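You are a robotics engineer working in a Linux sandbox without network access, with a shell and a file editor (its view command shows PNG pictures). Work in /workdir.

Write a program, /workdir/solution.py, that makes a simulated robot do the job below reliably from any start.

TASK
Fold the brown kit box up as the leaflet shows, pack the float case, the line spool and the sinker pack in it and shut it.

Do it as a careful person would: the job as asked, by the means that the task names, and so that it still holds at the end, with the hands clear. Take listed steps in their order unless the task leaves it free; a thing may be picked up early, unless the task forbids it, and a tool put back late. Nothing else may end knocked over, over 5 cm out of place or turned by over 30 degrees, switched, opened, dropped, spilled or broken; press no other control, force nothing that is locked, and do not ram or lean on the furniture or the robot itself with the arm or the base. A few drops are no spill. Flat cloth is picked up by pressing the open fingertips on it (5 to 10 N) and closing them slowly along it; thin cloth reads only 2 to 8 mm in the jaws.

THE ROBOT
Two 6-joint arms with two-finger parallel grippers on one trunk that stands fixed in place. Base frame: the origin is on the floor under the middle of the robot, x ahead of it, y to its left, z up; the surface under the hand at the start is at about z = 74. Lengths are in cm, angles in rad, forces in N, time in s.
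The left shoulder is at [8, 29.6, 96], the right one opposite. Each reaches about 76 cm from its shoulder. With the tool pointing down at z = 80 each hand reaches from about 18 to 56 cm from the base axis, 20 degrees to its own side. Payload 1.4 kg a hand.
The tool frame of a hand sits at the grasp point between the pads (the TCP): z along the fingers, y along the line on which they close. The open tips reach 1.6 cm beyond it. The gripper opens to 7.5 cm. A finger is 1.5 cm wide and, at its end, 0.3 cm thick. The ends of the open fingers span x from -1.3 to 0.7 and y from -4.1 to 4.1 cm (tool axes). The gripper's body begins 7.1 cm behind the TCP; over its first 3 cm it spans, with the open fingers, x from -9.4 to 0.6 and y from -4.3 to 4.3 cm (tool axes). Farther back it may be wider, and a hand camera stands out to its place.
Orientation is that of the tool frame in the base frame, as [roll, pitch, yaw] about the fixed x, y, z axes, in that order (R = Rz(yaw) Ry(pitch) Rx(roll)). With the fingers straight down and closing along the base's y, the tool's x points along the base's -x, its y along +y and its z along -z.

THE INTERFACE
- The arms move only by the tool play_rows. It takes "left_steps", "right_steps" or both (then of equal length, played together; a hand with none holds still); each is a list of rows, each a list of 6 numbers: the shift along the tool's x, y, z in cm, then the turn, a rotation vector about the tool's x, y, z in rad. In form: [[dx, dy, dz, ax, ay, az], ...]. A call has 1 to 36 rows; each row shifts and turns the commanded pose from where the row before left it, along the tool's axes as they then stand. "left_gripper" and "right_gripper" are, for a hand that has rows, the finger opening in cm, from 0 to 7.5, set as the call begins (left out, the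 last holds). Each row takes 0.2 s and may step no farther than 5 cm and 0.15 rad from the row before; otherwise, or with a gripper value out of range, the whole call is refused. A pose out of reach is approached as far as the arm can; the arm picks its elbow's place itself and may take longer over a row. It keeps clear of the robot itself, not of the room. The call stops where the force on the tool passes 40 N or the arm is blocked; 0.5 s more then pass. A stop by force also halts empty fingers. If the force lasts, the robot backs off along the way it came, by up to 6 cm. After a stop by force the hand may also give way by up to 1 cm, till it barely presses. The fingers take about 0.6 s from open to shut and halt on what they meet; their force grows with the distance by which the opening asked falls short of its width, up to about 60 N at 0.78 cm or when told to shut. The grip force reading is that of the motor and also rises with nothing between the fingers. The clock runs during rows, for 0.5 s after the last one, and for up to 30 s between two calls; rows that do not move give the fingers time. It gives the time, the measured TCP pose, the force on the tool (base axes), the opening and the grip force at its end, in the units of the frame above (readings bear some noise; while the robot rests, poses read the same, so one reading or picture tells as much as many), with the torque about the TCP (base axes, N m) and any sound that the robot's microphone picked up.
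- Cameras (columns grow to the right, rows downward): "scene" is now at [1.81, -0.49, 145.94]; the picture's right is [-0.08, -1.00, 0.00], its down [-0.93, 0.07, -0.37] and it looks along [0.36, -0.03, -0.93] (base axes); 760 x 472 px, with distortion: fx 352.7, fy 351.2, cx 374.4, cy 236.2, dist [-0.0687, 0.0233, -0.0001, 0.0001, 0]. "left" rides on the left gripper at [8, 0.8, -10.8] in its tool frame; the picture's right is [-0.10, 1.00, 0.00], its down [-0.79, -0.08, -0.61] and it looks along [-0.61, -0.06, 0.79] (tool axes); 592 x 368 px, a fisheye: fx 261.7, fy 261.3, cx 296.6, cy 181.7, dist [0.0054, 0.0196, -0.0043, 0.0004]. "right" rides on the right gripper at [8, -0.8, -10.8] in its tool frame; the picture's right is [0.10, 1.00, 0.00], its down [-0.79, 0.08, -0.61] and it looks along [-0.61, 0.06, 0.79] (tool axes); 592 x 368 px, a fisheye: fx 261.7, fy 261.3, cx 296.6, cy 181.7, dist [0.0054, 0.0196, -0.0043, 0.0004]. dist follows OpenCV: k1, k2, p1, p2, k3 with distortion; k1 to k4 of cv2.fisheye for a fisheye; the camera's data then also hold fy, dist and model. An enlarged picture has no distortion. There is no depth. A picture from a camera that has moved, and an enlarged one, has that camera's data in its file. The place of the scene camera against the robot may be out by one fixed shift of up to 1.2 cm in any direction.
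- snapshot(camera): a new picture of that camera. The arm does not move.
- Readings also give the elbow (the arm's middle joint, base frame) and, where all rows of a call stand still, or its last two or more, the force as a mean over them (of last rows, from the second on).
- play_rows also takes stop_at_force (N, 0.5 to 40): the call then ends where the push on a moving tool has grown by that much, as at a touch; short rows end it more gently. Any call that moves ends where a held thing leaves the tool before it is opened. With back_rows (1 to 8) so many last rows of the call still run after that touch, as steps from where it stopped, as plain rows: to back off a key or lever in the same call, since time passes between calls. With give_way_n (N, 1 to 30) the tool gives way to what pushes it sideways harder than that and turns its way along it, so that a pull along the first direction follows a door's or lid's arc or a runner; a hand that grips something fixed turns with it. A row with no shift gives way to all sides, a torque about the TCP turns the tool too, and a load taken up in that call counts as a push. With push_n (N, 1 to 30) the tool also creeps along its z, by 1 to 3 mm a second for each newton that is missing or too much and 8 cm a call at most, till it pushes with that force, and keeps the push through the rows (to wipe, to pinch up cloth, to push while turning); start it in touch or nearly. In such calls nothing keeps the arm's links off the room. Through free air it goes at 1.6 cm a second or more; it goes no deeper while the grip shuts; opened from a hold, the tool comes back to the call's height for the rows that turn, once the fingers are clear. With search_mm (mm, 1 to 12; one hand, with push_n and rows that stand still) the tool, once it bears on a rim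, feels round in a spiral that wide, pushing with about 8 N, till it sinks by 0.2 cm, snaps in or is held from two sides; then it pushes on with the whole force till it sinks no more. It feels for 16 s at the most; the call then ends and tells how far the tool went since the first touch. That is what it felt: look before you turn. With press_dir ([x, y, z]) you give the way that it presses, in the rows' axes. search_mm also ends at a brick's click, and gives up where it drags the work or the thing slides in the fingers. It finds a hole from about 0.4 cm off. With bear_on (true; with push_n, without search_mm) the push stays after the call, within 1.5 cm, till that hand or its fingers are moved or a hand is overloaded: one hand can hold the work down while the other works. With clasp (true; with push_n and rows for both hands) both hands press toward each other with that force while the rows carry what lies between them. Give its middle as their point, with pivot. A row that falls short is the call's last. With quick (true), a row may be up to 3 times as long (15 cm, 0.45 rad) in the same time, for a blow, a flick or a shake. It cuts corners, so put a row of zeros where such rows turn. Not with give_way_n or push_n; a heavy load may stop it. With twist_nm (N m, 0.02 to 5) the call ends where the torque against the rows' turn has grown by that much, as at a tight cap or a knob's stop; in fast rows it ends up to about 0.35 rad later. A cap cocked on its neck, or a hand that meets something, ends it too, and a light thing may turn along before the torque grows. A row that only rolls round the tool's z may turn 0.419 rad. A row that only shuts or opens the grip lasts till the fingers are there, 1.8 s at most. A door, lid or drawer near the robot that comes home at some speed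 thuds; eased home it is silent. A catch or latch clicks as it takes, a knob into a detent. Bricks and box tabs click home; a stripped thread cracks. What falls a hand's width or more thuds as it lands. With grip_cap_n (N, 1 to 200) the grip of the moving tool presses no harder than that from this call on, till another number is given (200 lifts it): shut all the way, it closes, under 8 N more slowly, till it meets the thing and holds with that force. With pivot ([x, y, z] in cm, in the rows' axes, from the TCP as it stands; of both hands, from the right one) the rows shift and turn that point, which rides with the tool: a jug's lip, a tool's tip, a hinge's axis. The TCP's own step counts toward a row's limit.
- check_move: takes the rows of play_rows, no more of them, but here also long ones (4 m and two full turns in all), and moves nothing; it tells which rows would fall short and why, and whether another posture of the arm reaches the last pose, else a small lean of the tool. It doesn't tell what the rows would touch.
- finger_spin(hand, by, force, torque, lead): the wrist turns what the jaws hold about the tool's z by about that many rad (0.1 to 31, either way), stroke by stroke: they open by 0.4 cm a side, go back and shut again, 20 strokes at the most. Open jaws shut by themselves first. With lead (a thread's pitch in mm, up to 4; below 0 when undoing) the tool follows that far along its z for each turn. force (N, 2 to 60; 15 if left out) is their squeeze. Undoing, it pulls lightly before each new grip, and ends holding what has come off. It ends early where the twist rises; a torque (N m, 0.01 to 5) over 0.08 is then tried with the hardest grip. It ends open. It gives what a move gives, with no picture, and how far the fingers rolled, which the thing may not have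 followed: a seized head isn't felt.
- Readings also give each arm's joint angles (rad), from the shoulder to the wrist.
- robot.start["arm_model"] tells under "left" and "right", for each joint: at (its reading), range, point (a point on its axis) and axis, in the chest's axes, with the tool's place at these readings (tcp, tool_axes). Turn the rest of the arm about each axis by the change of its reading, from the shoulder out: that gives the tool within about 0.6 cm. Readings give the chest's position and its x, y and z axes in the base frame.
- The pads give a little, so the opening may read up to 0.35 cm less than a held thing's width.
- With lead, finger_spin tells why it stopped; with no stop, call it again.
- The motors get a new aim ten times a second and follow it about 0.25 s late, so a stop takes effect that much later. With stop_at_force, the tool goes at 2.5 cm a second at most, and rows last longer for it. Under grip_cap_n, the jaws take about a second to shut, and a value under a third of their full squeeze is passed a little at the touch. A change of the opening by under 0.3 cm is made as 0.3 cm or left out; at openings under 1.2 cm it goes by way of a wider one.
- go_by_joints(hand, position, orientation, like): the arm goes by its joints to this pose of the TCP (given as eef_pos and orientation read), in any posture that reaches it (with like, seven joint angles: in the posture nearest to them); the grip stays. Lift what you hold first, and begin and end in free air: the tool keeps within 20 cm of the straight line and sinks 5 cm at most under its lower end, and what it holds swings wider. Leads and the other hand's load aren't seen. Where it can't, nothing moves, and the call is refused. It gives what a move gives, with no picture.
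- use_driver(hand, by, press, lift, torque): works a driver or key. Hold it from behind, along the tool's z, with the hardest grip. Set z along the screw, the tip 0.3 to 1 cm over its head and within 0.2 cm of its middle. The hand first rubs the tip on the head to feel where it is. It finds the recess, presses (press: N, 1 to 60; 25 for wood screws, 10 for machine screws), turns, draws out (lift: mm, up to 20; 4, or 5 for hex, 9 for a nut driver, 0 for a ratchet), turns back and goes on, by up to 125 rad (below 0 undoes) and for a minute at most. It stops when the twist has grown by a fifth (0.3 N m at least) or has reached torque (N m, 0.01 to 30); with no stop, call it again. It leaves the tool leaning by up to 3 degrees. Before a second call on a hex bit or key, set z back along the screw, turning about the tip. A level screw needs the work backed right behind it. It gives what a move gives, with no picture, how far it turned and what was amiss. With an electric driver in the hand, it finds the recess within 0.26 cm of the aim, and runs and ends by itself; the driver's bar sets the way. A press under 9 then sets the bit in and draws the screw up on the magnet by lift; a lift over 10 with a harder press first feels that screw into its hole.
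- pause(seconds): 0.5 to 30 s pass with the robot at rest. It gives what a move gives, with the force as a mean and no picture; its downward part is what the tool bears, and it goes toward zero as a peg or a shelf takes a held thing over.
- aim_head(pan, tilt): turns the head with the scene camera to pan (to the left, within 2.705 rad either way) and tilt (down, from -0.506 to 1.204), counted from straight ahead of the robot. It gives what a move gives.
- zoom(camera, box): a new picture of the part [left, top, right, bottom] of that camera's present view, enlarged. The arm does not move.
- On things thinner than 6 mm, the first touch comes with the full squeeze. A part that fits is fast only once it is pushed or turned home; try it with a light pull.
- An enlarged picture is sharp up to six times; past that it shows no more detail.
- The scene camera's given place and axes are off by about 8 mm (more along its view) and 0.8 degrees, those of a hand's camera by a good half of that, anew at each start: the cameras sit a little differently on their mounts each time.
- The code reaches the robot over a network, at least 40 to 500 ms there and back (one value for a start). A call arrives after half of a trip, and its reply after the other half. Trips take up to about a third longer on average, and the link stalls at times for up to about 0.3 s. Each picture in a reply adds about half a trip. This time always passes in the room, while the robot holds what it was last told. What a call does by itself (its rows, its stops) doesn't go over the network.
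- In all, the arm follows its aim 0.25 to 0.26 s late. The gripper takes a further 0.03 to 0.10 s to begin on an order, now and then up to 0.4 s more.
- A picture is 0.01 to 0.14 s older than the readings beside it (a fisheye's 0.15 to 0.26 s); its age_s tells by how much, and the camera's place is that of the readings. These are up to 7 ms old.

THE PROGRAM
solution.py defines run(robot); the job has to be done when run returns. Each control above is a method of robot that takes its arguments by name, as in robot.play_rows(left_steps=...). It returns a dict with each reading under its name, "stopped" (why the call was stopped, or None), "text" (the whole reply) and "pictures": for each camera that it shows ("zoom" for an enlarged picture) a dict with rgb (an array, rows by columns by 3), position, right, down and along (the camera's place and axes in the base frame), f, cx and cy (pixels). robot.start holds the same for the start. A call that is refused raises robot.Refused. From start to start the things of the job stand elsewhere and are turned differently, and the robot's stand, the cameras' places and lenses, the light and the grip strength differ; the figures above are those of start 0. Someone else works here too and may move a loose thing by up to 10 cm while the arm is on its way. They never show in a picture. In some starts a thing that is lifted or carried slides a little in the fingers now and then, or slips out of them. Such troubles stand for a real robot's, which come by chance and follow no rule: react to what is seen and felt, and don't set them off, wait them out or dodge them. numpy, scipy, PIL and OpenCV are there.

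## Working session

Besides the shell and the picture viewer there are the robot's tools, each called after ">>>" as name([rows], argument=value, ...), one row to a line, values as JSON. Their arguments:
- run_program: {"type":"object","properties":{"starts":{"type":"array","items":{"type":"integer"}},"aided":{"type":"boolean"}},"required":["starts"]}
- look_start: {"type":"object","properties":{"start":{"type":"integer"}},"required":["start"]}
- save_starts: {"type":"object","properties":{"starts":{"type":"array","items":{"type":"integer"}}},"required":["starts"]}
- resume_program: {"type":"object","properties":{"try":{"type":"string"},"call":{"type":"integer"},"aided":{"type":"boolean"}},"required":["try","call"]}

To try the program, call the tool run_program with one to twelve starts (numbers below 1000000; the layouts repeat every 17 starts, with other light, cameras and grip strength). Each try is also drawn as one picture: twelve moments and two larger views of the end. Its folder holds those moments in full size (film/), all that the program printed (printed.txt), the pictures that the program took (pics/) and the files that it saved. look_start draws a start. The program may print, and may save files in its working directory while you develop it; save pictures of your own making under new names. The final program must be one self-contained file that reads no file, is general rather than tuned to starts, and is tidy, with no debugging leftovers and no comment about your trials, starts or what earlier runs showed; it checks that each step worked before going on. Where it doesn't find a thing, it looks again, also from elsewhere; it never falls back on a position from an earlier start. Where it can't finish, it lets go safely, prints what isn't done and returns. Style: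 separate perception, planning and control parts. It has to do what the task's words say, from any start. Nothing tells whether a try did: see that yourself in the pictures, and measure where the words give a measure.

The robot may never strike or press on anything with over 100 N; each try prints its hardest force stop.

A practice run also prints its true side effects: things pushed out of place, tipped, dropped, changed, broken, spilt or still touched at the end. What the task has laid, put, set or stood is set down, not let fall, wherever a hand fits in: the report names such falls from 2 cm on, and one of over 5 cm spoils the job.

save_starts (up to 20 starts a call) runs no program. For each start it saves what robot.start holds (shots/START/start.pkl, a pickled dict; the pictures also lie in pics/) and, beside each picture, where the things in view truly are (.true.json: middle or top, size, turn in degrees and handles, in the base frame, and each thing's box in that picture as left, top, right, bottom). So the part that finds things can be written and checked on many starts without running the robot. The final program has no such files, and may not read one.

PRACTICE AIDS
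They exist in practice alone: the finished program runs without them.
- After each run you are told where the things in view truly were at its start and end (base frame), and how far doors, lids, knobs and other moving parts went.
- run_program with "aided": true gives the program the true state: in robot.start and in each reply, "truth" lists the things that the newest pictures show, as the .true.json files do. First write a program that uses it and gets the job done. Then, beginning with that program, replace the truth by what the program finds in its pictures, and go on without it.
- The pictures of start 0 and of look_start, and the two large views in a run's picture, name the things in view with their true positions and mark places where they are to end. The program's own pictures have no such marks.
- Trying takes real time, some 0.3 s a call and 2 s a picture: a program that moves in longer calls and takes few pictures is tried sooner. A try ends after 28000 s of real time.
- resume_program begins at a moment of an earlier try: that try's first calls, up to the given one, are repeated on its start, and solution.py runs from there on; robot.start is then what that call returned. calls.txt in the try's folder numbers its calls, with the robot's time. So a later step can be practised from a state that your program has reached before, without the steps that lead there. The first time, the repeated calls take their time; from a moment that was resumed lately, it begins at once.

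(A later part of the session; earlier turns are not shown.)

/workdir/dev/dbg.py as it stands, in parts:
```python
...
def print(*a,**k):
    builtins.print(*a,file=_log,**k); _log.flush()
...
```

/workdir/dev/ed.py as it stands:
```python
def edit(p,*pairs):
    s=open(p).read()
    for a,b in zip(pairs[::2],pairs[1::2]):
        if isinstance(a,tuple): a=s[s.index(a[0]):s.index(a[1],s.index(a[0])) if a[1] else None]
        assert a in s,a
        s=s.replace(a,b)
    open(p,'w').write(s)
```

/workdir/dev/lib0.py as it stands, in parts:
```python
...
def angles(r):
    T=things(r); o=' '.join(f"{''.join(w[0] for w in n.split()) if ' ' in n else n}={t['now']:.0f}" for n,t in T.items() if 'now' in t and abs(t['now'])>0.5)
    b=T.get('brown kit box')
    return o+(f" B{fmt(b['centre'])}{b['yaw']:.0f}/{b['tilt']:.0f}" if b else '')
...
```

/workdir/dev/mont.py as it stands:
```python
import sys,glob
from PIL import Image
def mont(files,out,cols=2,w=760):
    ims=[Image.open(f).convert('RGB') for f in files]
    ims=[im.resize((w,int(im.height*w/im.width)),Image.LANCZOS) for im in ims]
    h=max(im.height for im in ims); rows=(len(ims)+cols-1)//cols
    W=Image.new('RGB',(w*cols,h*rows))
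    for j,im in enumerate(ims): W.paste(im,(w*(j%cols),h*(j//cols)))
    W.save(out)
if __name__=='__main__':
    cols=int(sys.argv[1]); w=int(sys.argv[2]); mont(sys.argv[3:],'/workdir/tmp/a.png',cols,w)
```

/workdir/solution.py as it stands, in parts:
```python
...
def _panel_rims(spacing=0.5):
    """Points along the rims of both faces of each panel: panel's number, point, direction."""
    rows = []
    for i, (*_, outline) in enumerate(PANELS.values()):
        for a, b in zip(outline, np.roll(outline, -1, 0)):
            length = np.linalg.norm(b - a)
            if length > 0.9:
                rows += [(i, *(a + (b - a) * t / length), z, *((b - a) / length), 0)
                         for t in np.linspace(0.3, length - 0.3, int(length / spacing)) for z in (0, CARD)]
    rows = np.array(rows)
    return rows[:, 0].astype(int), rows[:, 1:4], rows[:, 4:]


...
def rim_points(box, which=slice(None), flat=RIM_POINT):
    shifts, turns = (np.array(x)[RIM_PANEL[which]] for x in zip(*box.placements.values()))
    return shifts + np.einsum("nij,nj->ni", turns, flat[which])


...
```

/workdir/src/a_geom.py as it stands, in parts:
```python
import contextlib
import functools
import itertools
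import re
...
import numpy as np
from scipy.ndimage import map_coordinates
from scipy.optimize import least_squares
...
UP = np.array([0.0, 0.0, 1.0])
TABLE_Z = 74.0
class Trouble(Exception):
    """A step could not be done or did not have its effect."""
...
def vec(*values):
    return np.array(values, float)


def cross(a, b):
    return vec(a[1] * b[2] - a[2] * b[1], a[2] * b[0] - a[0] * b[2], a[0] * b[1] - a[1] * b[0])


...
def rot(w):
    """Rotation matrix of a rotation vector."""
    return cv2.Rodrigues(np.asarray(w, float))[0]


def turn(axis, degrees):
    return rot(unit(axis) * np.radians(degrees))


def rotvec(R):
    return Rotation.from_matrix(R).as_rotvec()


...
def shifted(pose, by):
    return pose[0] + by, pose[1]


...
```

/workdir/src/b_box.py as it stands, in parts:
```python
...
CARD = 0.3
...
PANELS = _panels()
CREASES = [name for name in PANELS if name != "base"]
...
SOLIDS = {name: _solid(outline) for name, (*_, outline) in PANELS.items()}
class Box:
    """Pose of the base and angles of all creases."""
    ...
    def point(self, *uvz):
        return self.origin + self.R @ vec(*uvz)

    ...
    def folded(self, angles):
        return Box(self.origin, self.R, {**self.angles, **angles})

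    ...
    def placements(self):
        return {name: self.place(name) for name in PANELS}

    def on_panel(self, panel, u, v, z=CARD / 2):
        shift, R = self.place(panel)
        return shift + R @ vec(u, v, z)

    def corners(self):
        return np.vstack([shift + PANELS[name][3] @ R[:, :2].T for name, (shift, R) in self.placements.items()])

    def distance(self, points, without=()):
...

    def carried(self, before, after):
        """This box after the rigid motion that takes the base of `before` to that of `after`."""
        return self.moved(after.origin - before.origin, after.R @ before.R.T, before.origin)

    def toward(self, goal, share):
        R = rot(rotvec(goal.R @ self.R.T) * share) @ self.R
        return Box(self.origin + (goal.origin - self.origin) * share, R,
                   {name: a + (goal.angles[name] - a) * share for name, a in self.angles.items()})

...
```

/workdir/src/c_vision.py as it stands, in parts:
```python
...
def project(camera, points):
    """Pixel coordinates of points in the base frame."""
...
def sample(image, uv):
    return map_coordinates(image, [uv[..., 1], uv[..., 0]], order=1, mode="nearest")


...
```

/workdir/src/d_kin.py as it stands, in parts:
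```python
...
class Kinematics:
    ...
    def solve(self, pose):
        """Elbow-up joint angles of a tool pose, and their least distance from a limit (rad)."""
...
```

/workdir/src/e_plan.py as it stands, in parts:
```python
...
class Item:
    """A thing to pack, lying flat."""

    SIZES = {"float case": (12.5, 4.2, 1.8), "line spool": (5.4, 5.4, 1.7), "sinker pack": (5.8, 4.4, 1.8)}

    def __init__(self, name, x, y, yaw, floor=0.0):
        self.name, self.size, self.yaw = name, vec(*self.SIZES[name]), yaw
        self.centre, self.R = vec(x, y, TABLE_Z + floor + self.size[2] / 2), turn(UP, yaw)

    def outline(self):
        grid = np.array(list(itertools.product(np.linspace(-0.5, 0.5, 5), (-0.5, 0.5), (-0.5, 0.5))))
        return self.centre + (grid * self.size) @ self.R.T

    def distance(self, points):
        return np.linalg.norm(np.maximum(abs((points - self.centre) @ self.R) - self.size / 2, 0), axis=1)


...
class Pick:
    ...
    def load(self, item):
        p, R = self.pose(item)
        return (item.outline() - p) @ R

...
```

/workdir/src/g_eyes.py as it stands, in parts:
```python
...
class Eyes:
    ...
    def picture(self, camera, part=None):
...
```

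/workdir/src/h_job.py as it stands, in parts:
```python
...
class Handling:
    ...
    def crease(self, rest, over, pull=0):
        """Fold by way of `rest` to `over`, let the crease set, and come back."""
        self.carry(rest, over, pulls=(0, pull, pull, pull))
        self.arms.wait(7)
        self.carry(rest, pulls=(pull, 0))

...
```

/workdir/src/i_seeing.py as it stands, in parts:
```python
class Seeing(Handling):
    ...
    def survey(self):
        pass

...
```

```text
truly, parts that move: brown kit box right lid wing turns from 90 (shut) to 0 (open) degrees: 0 at the start, 0 to 0 on the way, 0 at the end; brown kit box right back ear turns from 90 (shut) to 0 (open) degrees: 0 at the start, 0 to 0 on the way, 0 at the end; brown kit box lid turns from 90 (shut) to 0 (open) degrees: 0 at the start, 0 to 0 on the way, 0 at the end; brown kit box back wall turns from 90 (shut) to 0 (open) degrees: -0 at the start, -0 to -0 on the way, -0 at the end; brown kit box lid flap turns from 90 (shut) to 0 (open) degrees: 0 at the start, 0 to 0 on the way, 0 at the end; brown kit box right side turns from 90 (shut) to 0 (open) degrees: 0 at the start, 0 to 0 on the way, 0 at the end; brown kit box left lid wing turns from 90 (shut) to 0 (open) degrees: 0 at the start, 0 to 0 on the way, 0 at the end; brown kit box right front ear turns from 90 (shut) to 0 (open) degrees: -0 at the start, -0 to -0 on the way, -0 at the end

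start 11: the program ran to its end; ended at 8 s after 7 calls; force stops 0; side effects: none; picture: runs/052_start11/film.png
truly, at the start (base frame, cm): brown kit box middle [34.6, 5.1, 74.1], turned -175.0 degrees; float case middle [31.6, 30.4, 74.9], turned 6.0 degrees; brown kit box inside top [34.6, 4.9, 74.3], turned -175.0 degrees; line spool middle [46.6, 30.8, 74.8], turned -85.0 degrees; sinker pack middle [34.4, -36.3, 74.9], turned -75.0 degrees; brown kit box back wall middle [35.6, -5.6, 74.1], turned to -0.0 degrees (shut 90.0, open 0.0); brown kit box wall top middle [33.3, 18.6, 74.1], turned to -0.0 degrees (shut 90.0, open 0.0); brown kit box inner wall middle [33.1, 21.4, 74.1], turned to -0.0 degrees (shut 90.0, open 0.0); brown kit box front wall middle [33.6, 15.7, 74.1], turned to -0.0 degrees (shut 90.0, open 0.0); brown kit box right back ear middle [24.5, -6.6, 74.1], turned to 0.0 degrees (shut 90.0, open 0.0); brown kit box lid middle [36.6, -15.8, 74.1], turned to 0.0 degrees (shut 90.0, open 0.0); brown kit box left front ear middle [44.8, 16.8, 74.1], turned to -0.0 degrees (shut 90.0, open 0.0); brown kit box right lid wing middle [26.5, -17.1, 74.1], turned to 0.0 degrees (shut 90.0, open 0.0); brown kit box right front ear middle [22.4, 14.7, 74.1], turned to -0.0 degrees (shut 90.0, open 0.0); brown kit box left back ear middle [46.8, -4.5, 74.1], turned to 0.0 degrees (shut 90.0, open 0.0); brown kit box right side middle [23.4, 4.0, 74.1], turned to 0.0 degrees (shut 90.0, open 0.0)
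truly, at the end (base frame, cm): brown kit box middle [34.6, 5.1, 74.1], turned -175.0 degrees; float case middle [31.6, 30.4, 74.9], turned 6.0 degrees; brown kit box inside top [34.6, 4.9, 74.3], turned -175.0 degrees; line spool middle [46.6, 30.8, 74.8], turned -85.0 degrees; sinker pack middle [34.4, -36.3, 74.9], turned -75.0 degrees; brown kit box lid flap middle [37.5, -25.5, 74.1], turned to 0.0 degrees (shut 90.0, open 0.0); brown kit box inner wall middle [33.1, 21.4, 74.1], turned to -0.0 degrees (shut 90.0, open 0.0); brown kit box right lid wing middle [26.5, -17.1, 74.1], turned to 0.0 degrees (shut 90.0, open 0.0); brown kit box wall top middle [33.3, 18.6, 74.1], turned to -0.0 degrees (shut 90.0, open 0.0); brown kit box right front ear middle [22.4, 14.7, 74.1], turned to -0.0 degrees (shut 90.0, open 0.0); brown kit box front wall middle [33.6, 15.7, 74.1], turned to -0.0 degrees (shut 90.0, open 0.0); brown kit box lid middle [36.6, -15.8, 74.1], turned to 0.0 degrees (shut 90.0, open 0.0); brown kit box left front ear middle [44.8, 16.8, 74.1], turned to -0.0 degrees (shut 90.0, open 0.0); yellow core pin middle [36.0, -75.9, 75.5], turned -90.0 degrees; brown kit box left lid wing middle [46.7, -15.1, 74.1], turned to 0.0 degrees (shut 90.0, open 0.0); brown kit box right back ear middle [24.5, -6.6, 74.1], turned to 0.0 degrees (shut 90.0, open 0.0)
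truly, parts that move: brown kit box back wall turns from 90 (shut) to 0 (open) degrees: -0 at the start, -0 to -0 on the way, -0 at the end; brown kit box wall top turns from 90 (shut) to 0 (open) degrees: -0 at the start, -0 to -0 on the way, -0 at the end; brown kit box inner wall turns from 90 (shut) to 0 (open) degrees: -0 at the start, -0 to -0 on the way, -0 at the end; brown kit box front wall turns from 90 (shut) to 0 (open) degrees: -0 at the start, -0 to -0 on the way, -0 at the end; brown kit box right back ear turns from 90 (shut) to 0 (open) degrees: 0 at the start, 0 to 0 on the way, 0 at the end; brown kit box lid turns from 90 (shut) to 0 (open) degrees: 0 at the start, 0 to 0 on the way, 0 at the end; brown kit box left front ear turns from 90 (shut) to 0 (open) degrees: -0 at the start, -0 to -0 on the way, -0 at the end; brown kit box right lid wing turns from 90 (shut) to 0 (open) degrees: 0 at the start, 0 to 0 on the way, 0 at the end

start 12: the program ran to its end; ended at 9 s after 7 calls; force stops 0; side effects: none; picture: runs/052_start12/film.png
truly, at the start (base frame, cm): brown kit box middle [34.9, -3.6, 74.1], turned 180.0 degrees; float case middle [29.1, 26.4, 74.9], turned -36.0 degrees; brown kit box inside top [34.9, -3.8, 74.3], turned 180.0 degrees; line spool middle [47.8, 24.2, 74.8], turned -56.0 degrees; sinker pack middle [33.8, -42.4, 74.9], turned -78.0 degrees; brown kit box inner wall middle [35.0, 12.9, 74.1], turned to -0.0 degrees (shut 90.0, open 0.0); brown kit box wall top middle [35.0, 10.0, 74.1], turned to -0.0 degrees (shut 90.0, open 0.0); brown kit box front wall middle [34.9, 7.1, 74.1], turned to -0.0 degrees (shut 90.0, open 0.0); brown kit box right front ear middle [23.7, 7.2, 74.1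], turned to -0.0 degrees (shut 90.0, open 0.0); brown kit box right back ear middle [23.7, -14.2, 74.1], turned to 0.0 degrees (shut 90.0, open 0.0); brown kit box right side middle [23.7, -3.6, 74.1], turned to 0.0 degrees (shut 90.0, open 0.0); brown kit box left front ear middle [46.1, 7.1, 74.1], turned to -0.0 degrees (shut 90.0, open 0.0); brown kit box back wall middle [34.9, -14.3, 74.1], turned to -0.0 degrees (shut 90.0, open 0.0); brown kit box right lid wing middle [24.7, -24.8, 74.1], turned to 0.0 degrees (shut 90.0, open 0.0); brown kit box left side middle [46.1, -3.6, 74.1], turned to 0.0 degrees (shut 90.0, open 0.0); brown kit box lid middle [34.9, -24.5, 74.1], turned to 0.0 degrees (shut 90.0, open 0.0)
truly, at the end (base frame, cm): brown kit box middle [34.9, -3.6, 74.1], turned 180.0 degrees; float case middle [29.1, 26.4, 74.9], turned -36.0 degrees; brown kit box inside top [34.9, -3.8, 74.3], turned 180.0 degrees; line spool middle [47.8, 24.2, 74.8], turned -56.0 degrees; sinker pack middle [33.8, -42.4, 74.9], turned -78.0 degrees; brown kit box lid flap middle [34.8, -34.3, 74.1], turned to 0.0 degrees (shut 90.0, open 0.0); brown kit box right lid wing middle [24.7, -24.8, 74.1], turned to 0.0 degrees (shut 90.0, open 0.0); brown kit box lid middle [34.9, -24.5, 74.1], turned to 0.0 degrees (shut 90.0, open 0.0); brown kit box left lid wing middle [45.0, -24.9, 74.1], turned to 0.0 degrees (shut 90.0, open 0.0); brown kit box right back ear middle [23.7, -14.2, 74.1], turned to 0.0 degrees (shut 90.0, open 0.0); brown kit box back wall middle [34.9, -14.3, 74.1], turned to -0.0 degrees (shut 90.0, open 0.0); brown kit box inner wall middle [35.0, 12.9, 74.1], turned to -0.0 degrees (shut 90.0, open 0.0); brown kit box wall top middle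 [35.0, 10.0, 74.1], turned to -0.0 degrees (shut 90.0, open 0.0); brown kit box right front ear middle [23.7, 7.2, 74.1], turned to -0.0 degrees (shut 90.0, open 0.0); brown kit box left back ear middle [46.1, -14.3, 74.1], turned to 0.0 degrees (shut 90.0, open 0.0); teal t-shirt middle [62.9, -46.9, 77.8], its own corners (two of the hem, then the upper outer ends) [[72.6, -43.7, 74.7], [63.3, -43.4, 74.5], [56.0, -39.7, 74.8], [66.3, -56.4, 74.5]], the middle of its top edge [53.4, -50.9, 75.5], 23% lying open
truly, parts that move: brown kit box inner wall turns from 90 (shut) to 0 (open) degrees: -0 at the start, -0 to -0 on the way, -0 at the end; brown kit box wall top turns from 90 (shut) to 0 (open) degrees: -0 at the start, -0 to -0 on the way, -0 at the end; brown kit box front wall turns from 90 (shut) to 0 (open) degrees: -0 at the start, -0 to -0 on the way, -0 at the end; brown kit box right front ear turns from 90 (shut) to 0 (open) degrees: -0 at the start, -0 to -0 on the way, -0 at the end; brown kit box right back ear turns from 90 (shut) to 0 (open) degrees: 0 at the start, 0 to 0 on the way, 0 at the end; brown kit box right side turns from 90 (shut) to 0 (open) degrees: 0 at the start, 0 to 0 on the way, 0 at the end; brown kit box left front ear turns from 90 (shut) to 0 (open) degrees: -0 at the start, -0 to -0 on the way, -0 at the end; brown kit box back wall turns from 90 (shut) to 0 (open) degrees: -0 at the start, -0 to -0 on the way, -0 at the end
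```

```bash
cd /workdir; ls -ld --time-style=full-iso runs/05[2-9]* runs/06* | awk '{print $7,$9}'
```

```text
02:18:20.348774346 runs/052_start0
02:18:18.036774261 runs/052_start1
02:18:32.144774777 runs/052_start10
02:18:19.860774328 runs/052_start11
02:18:42.908775170 runs/052_start12
02:18:31.756774763 runs/052_start2
02:18:20.204774341 runs/052_start4
02:18:43.924775207 runs/052_start5
02:18:30.624774721 runs/052_start6
02:18:42.400775152 runs/052_start7
02:18:42.476775155 runs/052_start8
02:18:31.856774766 runs/052_start9ls: cannot access 'runs/06*': No such file or directory
```

```bash
cd /workdir; ls runs/052_start0/pics; python3 dev/mont.py 3 520 runs/052_start{0,12,4}/pics/*_{scene,left,right}.png 2>&1 | tail -1; python3 - <<'E'
import pickle,cv2,numpy as np
rows=[]
for n in (0,12,4):
    s=pickle.load(open(f'/workdir/runs/052_start{n}/survey.pkl','rb'))
    rows.append(np.hstack([cv2.resize(s[k]['rgb'][...,::-1],(520,323),interpolation=cv2.INTER_AREA) for k in ('left','scene','right')]))
cv2.imwrite('/workdir/tmp/a.png',np.vstack(rows))
print({k:(v if k!='rgb' else v.shape) for k,v in s['zoom'].items()})
E
```

```text
000_left.json
000_left.png
000_right.json
000_right.png
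000_scene.json
000_scene.png
005_scene.json
005_scene.png
006_left.json
006_left.png
007_right.json
007_right.png
008_zoom.json
008_zoom.png
{'position': array([  3.33,   0.  , 147.15]), 'right': array([ 2.e-04, -1.e+00,  0.e+00]), 'down': array([-8.570e-01, -2.000e-04, -5.153e-01]), 'along': array([ 5.153e-01,  1.000e-04, -8.570e-01]), 'f': 661.0, 'cx': 368.4, 'cy': 236.6, 'age_s': 0.017, 'rgb': (473, 760, 3)}
```

View /workdir/tmp/a.png

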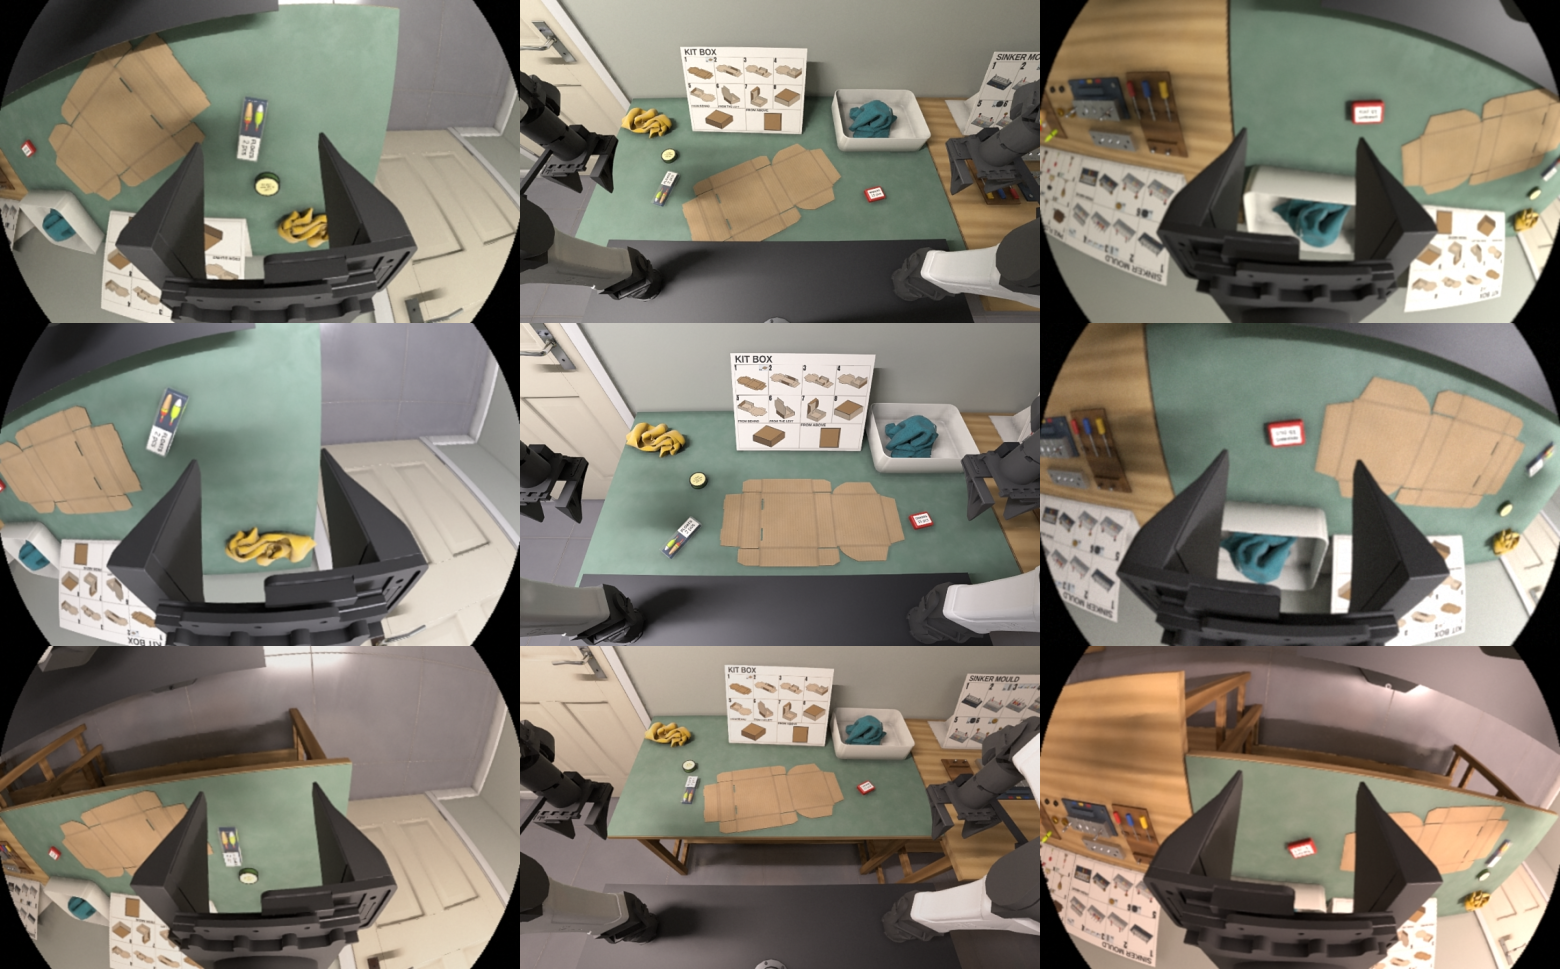

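```bash
cd /workdir; export OMP_NUM_THREADS=1; cat > dev/t26.py <<'E'
exec(open('/workdir/dev/off.py').read())
N=(0,1,2,4,5,6,7,8,9,10,11,12)
rows=[]
for n in N:
    s=pickle.load(open(f'runs/052_start{n}/survey.pkl','rb')); o,R,items=s['truth']; b=Box(o,R); line=f'{n:2d}'
    for k in ('scene','left','right'):
        c=s[k]; rgb=c['rgb'].astype(float)
        def col(P):
            uv=project(c,P); return np.median([sample(rgb[...,i],uv) for i in range(3)],1)
        g=np.random.default_rng(0).uniform(-1,1,(200,2))
        card=col(np.array([b.point(7*u,7*v+(20 if k=='right' else 0),0.3) for u,v in g]))
        it=items['sinker pack' if k!='left' else 'float case']['centre']
        tab=col(np.array([[it[0]+5*u-3,it[1]+(8 if k=='left' else -8)+2*v,74] for u,v in g]))
        f=lambda x:f'{x[1]:3.0f} {np.log(x[0]/x[1]):5.2f} {np.log(x[2]/x[1]):5.2f}'
        line+=f' | {f(tab)} card {f(card)}'
    print(line)
    if n in (0,4,7,12):
        ims=[]
        for k,name in (('zoom','float case'),('left','float case'),('zoom','line spool'),('left','line spool'),('zoom','sinker pack'),('right','sinker pack')):
            t=items[name]; w=8 if name=='float case' else 5
            U,V=np.meshgrid(np.arange(-w,w,.05),np.arange(5,-5,-.05))
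            P=np.stack([U,V,0*U],-1)@turn(UP,t['yaw']).T+(*t['centre'][:2],75.8)
            uv=project(s[k],P).astype(np.float32); ims.append(cv2.remap(s[k]['rgb'],uv[...,0],uv[...,1],cv2.INTER_CUBIC)[...,::-1])
        rows.append(np.hstack(ims))
cv2.imwrite('tmp/a.png',np.vstack(rows))
E
python3 dev/t26.py
```

```text
 0 | 119 -0.16 -0.16 card 141  0.19 -0.31 | 157 -0.15 -0.13 card 135  0.18 -0.32 | 138 -0.16 -0.15 card 167  0.17 -0.30
 1 | 104 -0.24 -0.04 card 142  0.13 -0.19 | 135 -0.18 -0.10 card 134  0.16 -0.26 | 111 -0.21 -0.08 card 142  0.15 -0.22
 2 | 114 -0.17 -0.13 card 118  0.20 -0.30 | 160 -0.17 -0.09 card 108  0.18 -0.29 | 135 -0.17 -0.11 card 155  0.18 -0.25
 4 | 112 -0.10 -0.17 card 155  0.24 -0.29 | 162 -0.09 -0.16 card 160  0.23 -0.30 | 146 -0.05 -0.19 card  44  0.17 -0.06
 5 | 106 -0.20 -0.10 card 146  0.16 -0.24 |  80 -0.21 -0.08 card 100  0.16 -0.23 | 124 -0.18 -0.09 card 161  0.17 -0.24
 6 | 124 -0.19 -0.09 card 170  0.16 -0.23 | 151 -0.15 -0.10 card 157  0.18 -0.26 | 132 -0.19 -0.11 card 166  0.16 -0.26
 7 | 135 -0.14 -0.20 card 174  0.21 -0.35 | 156 -0.13 -0.18 card 155  0.20 -0.34 | 143 -0.13 -0.21 card  54  0.12 -0.11
 8 |  95 -0.13 -0.17 card 131  0.22 -0.31 | 171 -0.15 -0.11 card 170  0.17 -0.26 | 123 -0.12 -0.16 card 154  0.22 -0.30
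 9 | 123 -0.17 -0.14 card 143  0.18 -0.30 | 170 -0.09 -0.10 card 140  0.22 -0.28 | 117 -0.10 -0.15 card 126  0.24 -0.31
10 |  99 -0.11 -0.17 card 141  0.25 -0.29 | 154 -0.09 -0.14 card 160  0.23 -0.28 | 234 -0.14 -0.13 card 249  0.01 -0.12
11 | 127 -0.21 -0.10 card 153  0.15 -0.23 | 178 -0.12 -0.07 card 170  0.20 -0.24 | 125 -0.18 -0.09 card 143  0.17 -0.23
12 | 116 -0.17 -0.11 card 154  0.19 -0.24 | 178 -0.15 -0.07 card 160  0.17 -0.23 | 142 -0.17 -0.11 card 180  0.18 -0.23
```

View /workdir/tmp/a.png

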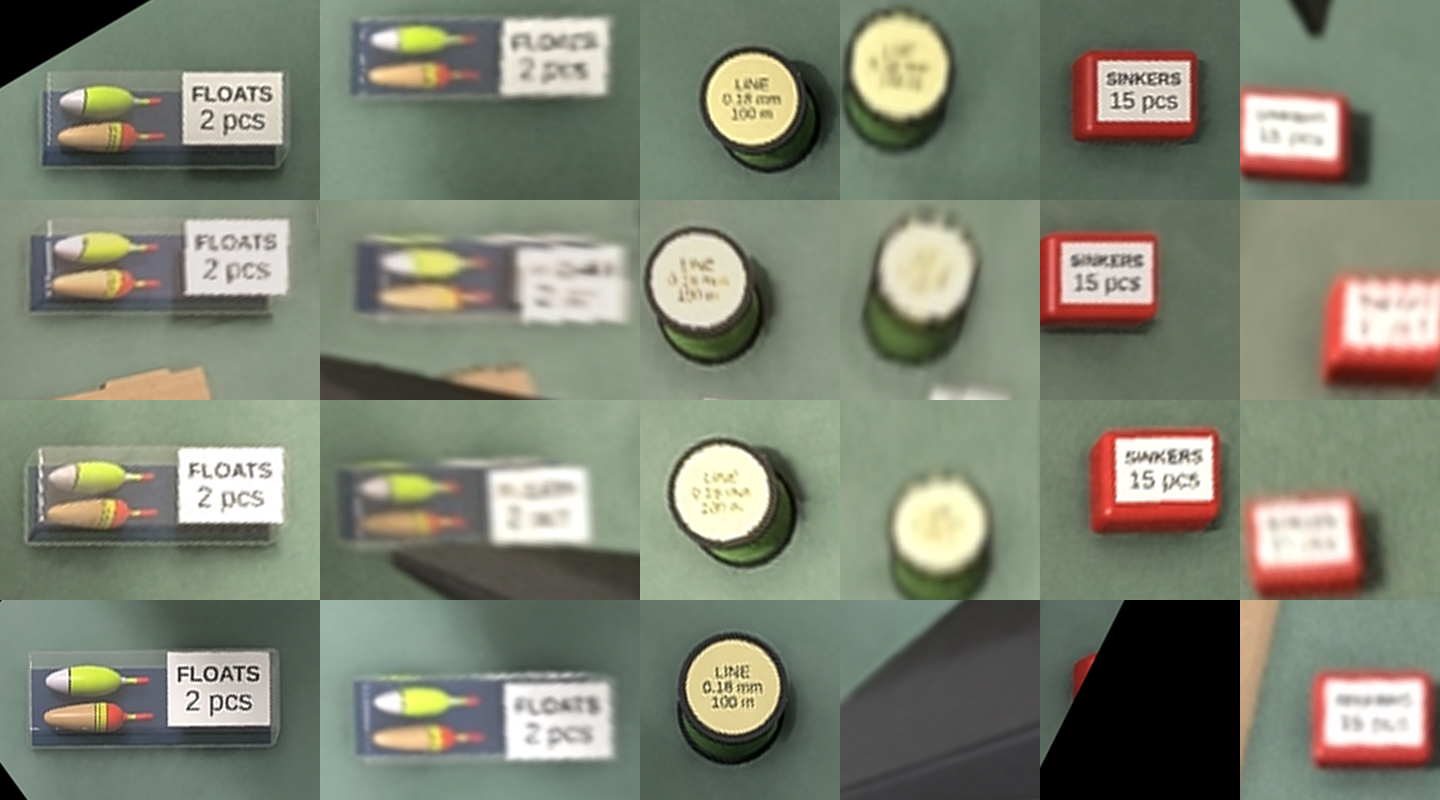

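```bash
cd /workdir; cp -r src old/src_v2; cat > src/c_vision.py <<'E'


# ======================================================================================
# The things to pack, and the table
# ======================================================================================

class Item:
    """A thing to pack, lying flat."""

    SIZES = {"float case": (12.5, 4.2, 1.8), "line spool": (5.4, 5.4, 1.7), "sinker pack": (5.8, 4.4, 1.8)}

    def __init__(self, name, x, y, yaw, floor=0.0):
        self.name, self.size, self.yaw = name, vec(*self.SIZES[name]), yaw
        self.centre, self.R = vec(x, y, TABLE_Z + floor + self.size[2] / 2), turn(UP, yaw)

    def outline(self):
        grid = np.array(list(itertools.product(np.linspace(-0.5, 0.5, 5), (-0.5, 0.5), (-0.5, 0.5))))
        return self.centre + (grid * self.size) @ self.R.T

    def distance(self, points):
        return np.linalg.norm(np.maximum(abs((points - self.centre) @ self.R) - self.size / 2, 0), axis=1)


class Grid:
    """Cells on a level plane, in rows along x and columns along y."""

    def __init__(self, low, high, z, density):
        self.low, self.density = vec(*low[:2]), density
        x, y = np.meshgrid(*(np.arange(a, b, 1 / density) for a, b in zip(low[:2], high[:2])), indexing="ij")
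        self.points, self.shape = np.stack([x, y, np.full(x.shape, z)], -1), x.shape

    def cells(self, points):
        return (points[..., :2] - self.low) * self.density

    def read(self, values, points):
        row, column = np.clip(np.rint(self.cells(points)), 0, np.subtract(self.shape, 1)).astype(int).T
        return values[row, column]

    def cover(self, solids, eye):
        """The cells that convex solids, each given by its corners, hide from an eye."""
        mask = np.zeros(self.shape, np.uint8)
        for corners in solids:
            shadow = eye + (corners - eye) * ((self.points[0, 0, 2] - eye[2]) / np.minimum(corners[:, 2:] - eye[2], -1))
            cv2.fillConvexPoly(mask, cv2.convexHull(np.rint(8 * self.cells(shadow)[:, ::-1]).astype(np.int32)), 1, shift=3)
        return mask > 0

    def depth(self, mask):
        """How far each cell lies inside a mask."""
        return cv2.distanceTransform(mask.astype(np.uint8), cv2.DIST_L2, 5) / self.density


MAP = Grid((10, -80), (100, 80), TABLE_Z, 2)


class Table:
    """The table top: its near edge, the foot of the leaflet at its back, and the lower things that stand there."""

    CLUTTER_HEIGHT = 11

    def __init__(self, top):
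        x, y = MAP.points[..., 0], MAP.points[..., 1]
        columns = top.sum(0) > 20 * MAP.density
        near, far = np.where(top, x, np.inf).min(0), np.where(top, x, -np.inf).max(0)
        self.edge, self.back = np.median(near[columns]), np.percentile(far[columns & (abs(y[0] - 5) < 15)], 35)
        self.inside, self.from_clutter = MAP.depth(top), MAP.depth(top | (x < self.edge + 25) | ~columns)

    def margin(self, points):
        """How far points lie inside the free part of the top."""
        return MAP.read(self.inside, points)

    def clearance(self, points):
        """How far points are from the things at the back."""
        height = points[:, 2] - TABLE_Z
        return np.minimum(self.back - 1 + np.maximum(height, 0) / 5 - points[:, 0],
                          np.hypot(MAP.read(self.from_clutter, points), np.maximum(height - self.CLUTTER_HEIGHT, 0)))


# ======================================================================================
# Perception: pictures
# ======================================================================================

class View:
    """A picture and its camera.  Colours are measured against the green table's; `hue` is 0 there and 1 on card."""

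    def __init__(self, picture):
        self.lens, self.eye = picture, np.array(picture["position"], float)
        self.axes = np.array([picture[axis] for axis in ("right", "down", "along")], float).T
        rgb = cv2.GaussianBlur(picture["rgb"].astype(np.float32), (0, 0), 0.7) + 4
        red, green, blue = np.log(rgb).transpose(2, 0, 1)
        table = (2 * green - red - blue > 0.18) & (abs(red - green + 0.2) < 0.19) & (green > np.log(50))
        cast = [np.median((part - green)[table]) for part in (red, blue)] if table.sum() > 500 else (-0.16, -0.13)
        self.light, self.hue, self.blue = green, (red - green - cast[0]) / 0.35, (blue - green - cast[1]) / 0.35
        self.hue[(rgb[..., 0] > 250) & (self.hue > 0.3) & (self.blue < 0.1)] = 1
        self.redness = rgb[..., 0] - rgb[..., 1] * np.exp(cast[0])

    def moved(self, shift, R):
        """This view with its camera turned by `R` about the base frame's origin and then shifted."""
        view = copy.copy(self)
        view.eye, view.axes = shift + R @ self.eye, R @ self.axes
        return view

    def pixels(self, points):
        x, y, z = np.moveaxis((points - self.eye) @ self.axes, -1, 0)
        lens, k = self.lens, self.lens.get("dist")
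        if lens.get("model") == "fisheye":
            r = np.hypot(x, y) + 1e-12
            t = np.arctan2(r, z)
            scale = t * np.polyval([*k[::-1], 1], np.minimum(t * t, 2.5)) / r
        else:
            scale = 1 / np.maximum(z, 1e-3)
            if k is not None:
                scale = scale * np.polyval([k[4], k[1], k[0], 1], np.minimum((x * x + y * y) * scale ** 2, 2.5))
        return np.stack([lens["cx"] + lens["f"] * x * scale, lens["cy"] + lens.get("fy", lens["f"]) * y * scale], -1)

    def read(self, points, *images):
        """The images' values at a two-dimensional array of points; NaN outside the picture."""
        pixels = np.clip(self.pixels(points), -1e4, 1e4).astype(np.float32)
        return [cv2.remap(image, pixels, None, cv2.INTER_LINEAR, borderValue=np.nan) for image in images]

    def colours(self, points):
        """Which of the points look like the table, and which like card."""
        light, hue, blue = self.read(points, self.light, self.hue, self.blue)
        lit = light > np.log(30)
        return lit & (abs(hue + 0.1) < 0.38) & (abs(blue) < 0.45), lit & (abs(hue - 1.2) < 0.5) & (abs(blue + 0.6) < 0.7)


def find_top(view, solids=()):
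    """The cells of the map that the table top covers, and that are bare or under one of the solids."""
    seen = view.colours(MAP.points)[0] | (MAP.depth(~MAP.cover(solids, view.eye)) < 2.5)
    count, labels, sizes, _ = cv2.connectedComponentsWithStats((MAP.depth(seen) > 1.2).astype(np.uint8))
    if count < 2 or sizes[1:, 4].max() < 1000 * MAP.density ** 2:
        raise Trouble("the table is not in view")
    return binary_fill_holes(MAP.depth(labels != 1 + sizes[1:, 4].argmax()) < 1.3)


# ======================================================================================
# Perception: the box, by its outline against the table
# ======================================================================================

def _rims(spacing=0.5):
    """Points along the rims of both faces of each panel: panel's number, point, direction."""
    rows = []
    for i, (*_, outline) in enumerate(PANELS.values()):
        for a, b in zip(outline, np.roll(outline, -1, 0)):
            length = np.linalg.norm(b - a)
            if length > 0.9:
                rows += [(i, *(a + (b - a) * t / length), z, *((b - a) / length), 0)
                         for t in np.linspace(0.3, length - 0.3, int(length / spacing)) for z in (0, CARD)]
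    rows = np.array(rows)
    return rows[:, 0].astype(int), rows[:, 1:4], rows[:, 4:]


def _hangs_on(name, crease):
    return name == crease or name is not None and _hangs_on(PANELS[name][0], crease)


RIM_PANEL, RIM_POINT, RIM_WAY = _rims()
HANGS_ON = np.array([[_hangs_on(name, crease) for crease in CREASES] for name in PANELS])


def hidden(box, eye, targets):
    """Which of the rays from `eye` through `targets` meet the box."""
    met = np.zeros(len(targets), bool)
    for name, (shift, R) in box.placements.items():
        normals, offsets = SOLIDS[name]
        rate = (R @ normals.T).T @ (targets - eye).T + 1e-12
        reach = (offsets - normals @ (R.T @ (eye - shift)))[:, None] / rate
        met |= np.where(rate < 0, reach, 0).max(0) < np.where(rate > 0, reach, np.inf).min(0)
    return met


def silhouette(box, eye):
    """The rim points that stand against the background: their panels, places and outward directions."""
    shifts, turns = (np.array(part)[RIM_PANEL] for part in zip(*box.placements.values()))
    points = shifts + np.einsum("nij,nj->ni", turns, RIM_POINT)
    across = np.cross(np.einsum("nij,nj->ni", turns, RIM_WAY), points - eye)
    across /= np.linalg.norm(across, axis=1)[:, None] + 1e-9
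    one, two = (hidden(box, eye, points + s * 0.04 * across) for s in (1, -1))
    panels, points, across = (part[one != two] for part in (RIM_PANEL, points, across * np.where(one, -1, 1)[:, None]))
    free = ~hidden(box, eye, points + 0.35 * across)
    return panels[free], points[free], across[free]


def find_edges(view, points, across, reach):
    """How far outward of each point card gives way to table in the picture; NaN where it does not."""
    pixel = 0.05 / (np.linalg.norm(view.pixels(points + 0.05 * across) - view.pixels(points), axis=1) + 1e-6)
    step, index = np.maximum(0.6 * pixel, reach / 20), np.arange(-24, 25)
    line = points[:, None] + (step[:, None] * index)[..., None] * across[:, None]
    (table, card), (redness,) = view.colours(line), view.read(line, view.redness)
    drop = np.nan_to_num(redness[:, 2:-6] - redness[:, 6:-2])
    nearness = np.exp(-0.5 * (step[:, None] * index[4:-4] / (reach / 2 + 2 * pixel[:, None])) ** 2)
    score = card[:, :-8] * table[:, 8:] * drop * nearness
    row, best = np.arange(len(points)), score.argmax(1)
    for _ in range(2):
        best = np.clip(best, 1, drop.shape[1] - 2)
        best += (drop[row, best + 1] > drop[row, best]).astype(int) - (drop[row, best - 1] > drop[row, best])
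    best = np.clip(best, 1, drop.shape[1] - 2)
    a, b, c = (drop[row, best + i] for i in (-1, 0, 1))
    found = index[4:-4][best] + np.clip((a - c) / (a - 2 * b + c - 1e-6), -1, 1) / 2
    return np.where(score.max(1) > 2, found * step, np.nan)


def levers(box, panels, points, ways):
    """How far points of panels move along `ways` for a shift and a turn of the box and for a turn of each crease."""
    hinges = np.array([box.on_panel(name, *PANELS[name][1]) for name in CREASES])
    moments = np.cross(points, ways) @ box.hinge_axes().T - ways @ np.cross(hinges, box.hinge_axes()).T * -1
    return np.hstack([ways, np.cross(points - box.origin, ways), HANGS_ON[panels] * moments])


def grip_rows(box, grip, pose):
    """Weighted equations that bring the gripped spot of a panel between the jaws."""
    (p, R), panel = grip.pose(box), list(PANELS).index(grip.panel)
    turning = np.hstack([np.zeros((3, 3)), np.eye(3), HANGS_ON[panel] * box.hinge_axes().T])
    rows = np.vstack([levers(box, [panel] * 3, np.tile(p, (3, 1)), R.T), turning])
    weights = 1 / vec(0.5, 0.2, 0.5, 0.07, 0.07, 0.07)
    return rows * weights[:, None], np.r_[(pose[0] - p) @ R, rotvec(pose[1] @ R.T)] * weights


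def fit_box(views, box, doubt, holds=(), reach=4.0):
    """Fit the box, and the cameras, to the outlines in some pictures.

    `views` are (view, its camera's doubt in cm, and in degrees); `doubt` is that of the box's shift, its turn and its
    creases, in cm and degrees; `holds` are (grip, tool pose).  Returns the box, the views and how many points fit."""
    sigma = np.r_[doubt, np.repeat([view[1:] for view in views], 3)]
    sigma[np.r_[[False] * 3, [True] * (3 + len(CREASES)), np.tile(np.repeat([False, True], 3), len(views))]] *= np.pi / 180
    views, own, total = [view[0] for view in views], len(doubt), np.zeros(len(sigma))
    for reach in np.geomspace(reach, 0.3, 7):
        rows, gaps = [np.zeros((0, len(sigma)))], [[]]
        for i, view in enumerate(views):
            panels, points, across = silhouette(box, view.eye)
            offsets = find_edges(view, points, across, reach) if len(points) else np.zeros(0)
            panels, points, across, offsets = (part[np.isfinite(offsets)] for part in (panels, points, across, offsets))
            block = np.zeros((len(points), len(sigma)))
            block[:, :own] = levers(box, panels, points, across)
            block[:, own + 6 * i:own + 6 * i + 6] = -np.hstack([across, np.cross(points - view.eye, across)])
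            rows, gaps = rows + [block], gaps + [offsets]
        rows, gaps, step = np.vstack(rows), np.concatenate(gaps), 0 * total
        normal, pull = np.diag(sigma ** -2), -total / sigma ** 2
        for grip, pose in holds:
            held, misses = grip_rows(box, grip, pose)
            normal[:own, :own] += held.T @ held
            pull[:own] += held.T @ misses
        for scale in (reach, reach / 2, reach / 4, reach / 4):
            weights = 1 / (1 + ((gaps - rows @ step) / scale) ** 2) / (0.7 * reach) ** 2
            step = np.linalg.solve(normal + (rows.T * weights) @ rows, pull + (rows.T * weights) @ gaps)
        total += step
        box = box.moved(step[:3], rot(step[3:6])).folded(
            {name: box.angles[name] + np.degrees(by) for name, by in zip(CREASES, step[6:own])})
        views = [view.moved(view.eye + by[:3] - rot(by[3:]) @ view.eye, rot(by[3:]))
                 for view, by in zip(views, step[own:].reshape(-1, 6))]
    return box, views, int((abs(gaps - rows @ step) < 0.15).sum())


class Evidence:
    """What a picture tells of the cells of the table top: +1 where it shows card, -1 where it shows the table."""

    def __init__(self, view, top):
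        table, card = view.colours(MAP.points)
        self.eye, self.cells = view.eye, (card & top).astype(np.float32) - table

    def misfit(self, box):
        """The area on which the picture plainly differs from the box."""
        cover = MAP.cover(box.solids(), self.eye)
        wrong = np.where(cover, self.cells < 0, self.cells > 0).astype(np.uint8)
        return cv2.morphologyEx(wrong, cv2.MORPH_OPEN, np.ones((3, 3))).sum() / MAP.density ** 2

    def place(self, box, turns, radius):
        """The box, turned and shifted on the table to where it fits best."""
        pad, options = int(radius * MAP.density), []
        cells = np.pad(self.cells, pad)
        for degrees in turns:
            turned = box.moved(R=turn(UP, degrees))
            scores = cv2.matchTemplate(cells, MAP.cover(turned.solids(), self.eye).astype(np.float32), cv2.TM_CCORR)
            _, score, _, (column, row) = cv2.minMaxLoc(scores)
            options.append((score - abs(degrees) / 2, turned.moved(vec(row - pad, column - pad, 0) / MAP.density)))
        return max(options, key=lambda option: option[0])[1]

    def bend(self, box, doubts):
        """The box with each crease in turn at the angle that fits best."""
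        for name, doubt in doubts.items():
            options = [(self.cells[MAP.cover(box.folded({name: angle}).solids(), self.eye)].sum()
                        - abs(angle - box.angles[name]) * 10 / doubt, angle) for angle in (box.angles[name], *range(0, 111, 10))]
            box = box.folded({name: max(options)[1]})
        return box


# ======================================================================================
# Perception: the things to pack, by the colours of their tops
# ======================================================================================

def item_pattern(name, yaw, density):
    """The (lightness, redness, blueness) of an item's top as a small map, and the mask of that top."""
    length, width, _ = Item.SIZES[name]
    half = np.ceil(np.hypot(length, width) / 2 * density) / density
    u, v, _ = np.moveaxis(Grid((-half, -half), (half + 0.01, half + 0.01), 0, density).points @ turn(UP, yaw), -1, 0)
    top, white = (abs(u) < length / 2) & (abs(v) < width / 2), (0.9, 0.25, 0.3)
    if name == "float case":
        floats = (abs(u + 3.4) < 2) & (abs(abs(v) - 0.9) < 0.6)
        parts = [(top, (-0.7, 0, 0.6)), (floats, (0.4, 0.4, -0.6)), ((abs(u - 3.3) < 2.55) & (abs(v) < 1.85), white)]
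    elif name == "line spool":
        top = np.hypot(u, v) < length / 2
        parts = [(top, (-1, 0.1, 0.1)), (np.hypot(u, v) < 2.3, (0.9, 0.3, -0.3))]
    else:
        parts = [(top, (-1, 1.5, 0.2)), ((abs(u) < 2.3) & (abs(v) < 1.55), white)]
    pattern = np.zeros((*top.shape, 3), np.float32)
    for where, colour in parts:
        pattern[where] = colour
    return pattern, top


def find_item(view, name, grid, yaws, allowed=None):
    """The item where it fits a part of the picture best, and how well it does (1 at best, 0 for bare table)."""
    light, hue, blue = (np.nan_to_num(part, nan=0) for part in view.read(grid.points, view.light, view.hue, view.blue))
    ground = np.logical_or(*view.colours(grid.points)).astype(np.float32)
    around = gaussian_filter(light * ground, 4 * grid.density) / (gaussian_filter(ground, 4 * grid.density) + 1e-4)
    colours = np.dstack([np.clip((light - around) / 0.35, -1, 1), np.clip(hue / 2, -0.3, 1.5), np.clip(blue, -1, 1)])
    best = (-np.inf, None)
    for yaw in [0] if name == "line spool" else yaws:
        pattern, top = item_pattern(name, yaw, grid.density)
        half = len(top) // 2
        scores = 1 - cv2.matchTemplate(colours, pattern, cv2.TM_SQDIFF, mask=top.astype(np.uint8)) / (pattern ** 2).sum()
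        if allowed is not None:
            scores[~allowed[half:-half, half:-half]] = -1
        _, score, _, (column, row) = cv2.minMaxLoc(scores)
        best = max(best, (score, Item(name, *grid.points[row + half, column + half, :2], yaw)), key=lambda pair: pair[0])
    return best[::-1]
E
python3 - <<'E'
exec(open('/workdir/dev/ed.py').read())
edit('src/a_geom.py','import contextlib\n','import contextlib\nimport copy\n','from scipy.ndimage import map_coordinates','from scipy.ndimage import binary_fill_holes, gaussian_filter')
edit('src/b_box.py','''    def corners(self):
        return np.vstack([shift + PANELS[name][3] @ R[:, :2].T for name, (shift, R) in self.placements.items()])
''','''    def solids(self):
        """The corners of each panel."""
        return [shift + PANELS[name][3] @ R[:, :2].T + R[:, 2] * CARD / 2 for name, (shift, R) in self.placements.items()]

    def hinge_axes(self):
        return np.array([self.place(name)[1] @ cross(PANELS[name][2], UP) for name in CREASES])
''',('    def carried(self, before','    def toward(self'),'')
edit('src/c_vision.py',"np.cross(points, ways) @ box.hinge_axes().T - ways @ np.cross(hinges, box.hinge_axes()).T * -1","np.cross(points, ways) @ box.hinge_axes().T + ways @ np.cross(hinges, box.hinge_axes()).T")
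E
cat dev/ed.py; grep -n "carried\|def toward" src/*.py
```

```text
def edit(p,*pairs):
    s=open(p).read()
    for a,b in zip(pairs[::2],pairs[1::2]):
        if isinstance(a,tuple): a=s[s.index(a[0]):s.index(a[1],s.index(a[0])) if a[1] else None]
        assert a in s,a
        s=s.replace(a,b)
    open(p,'w').write(s)
src/b_box.py:113:    def toward(self, goal, share):
```

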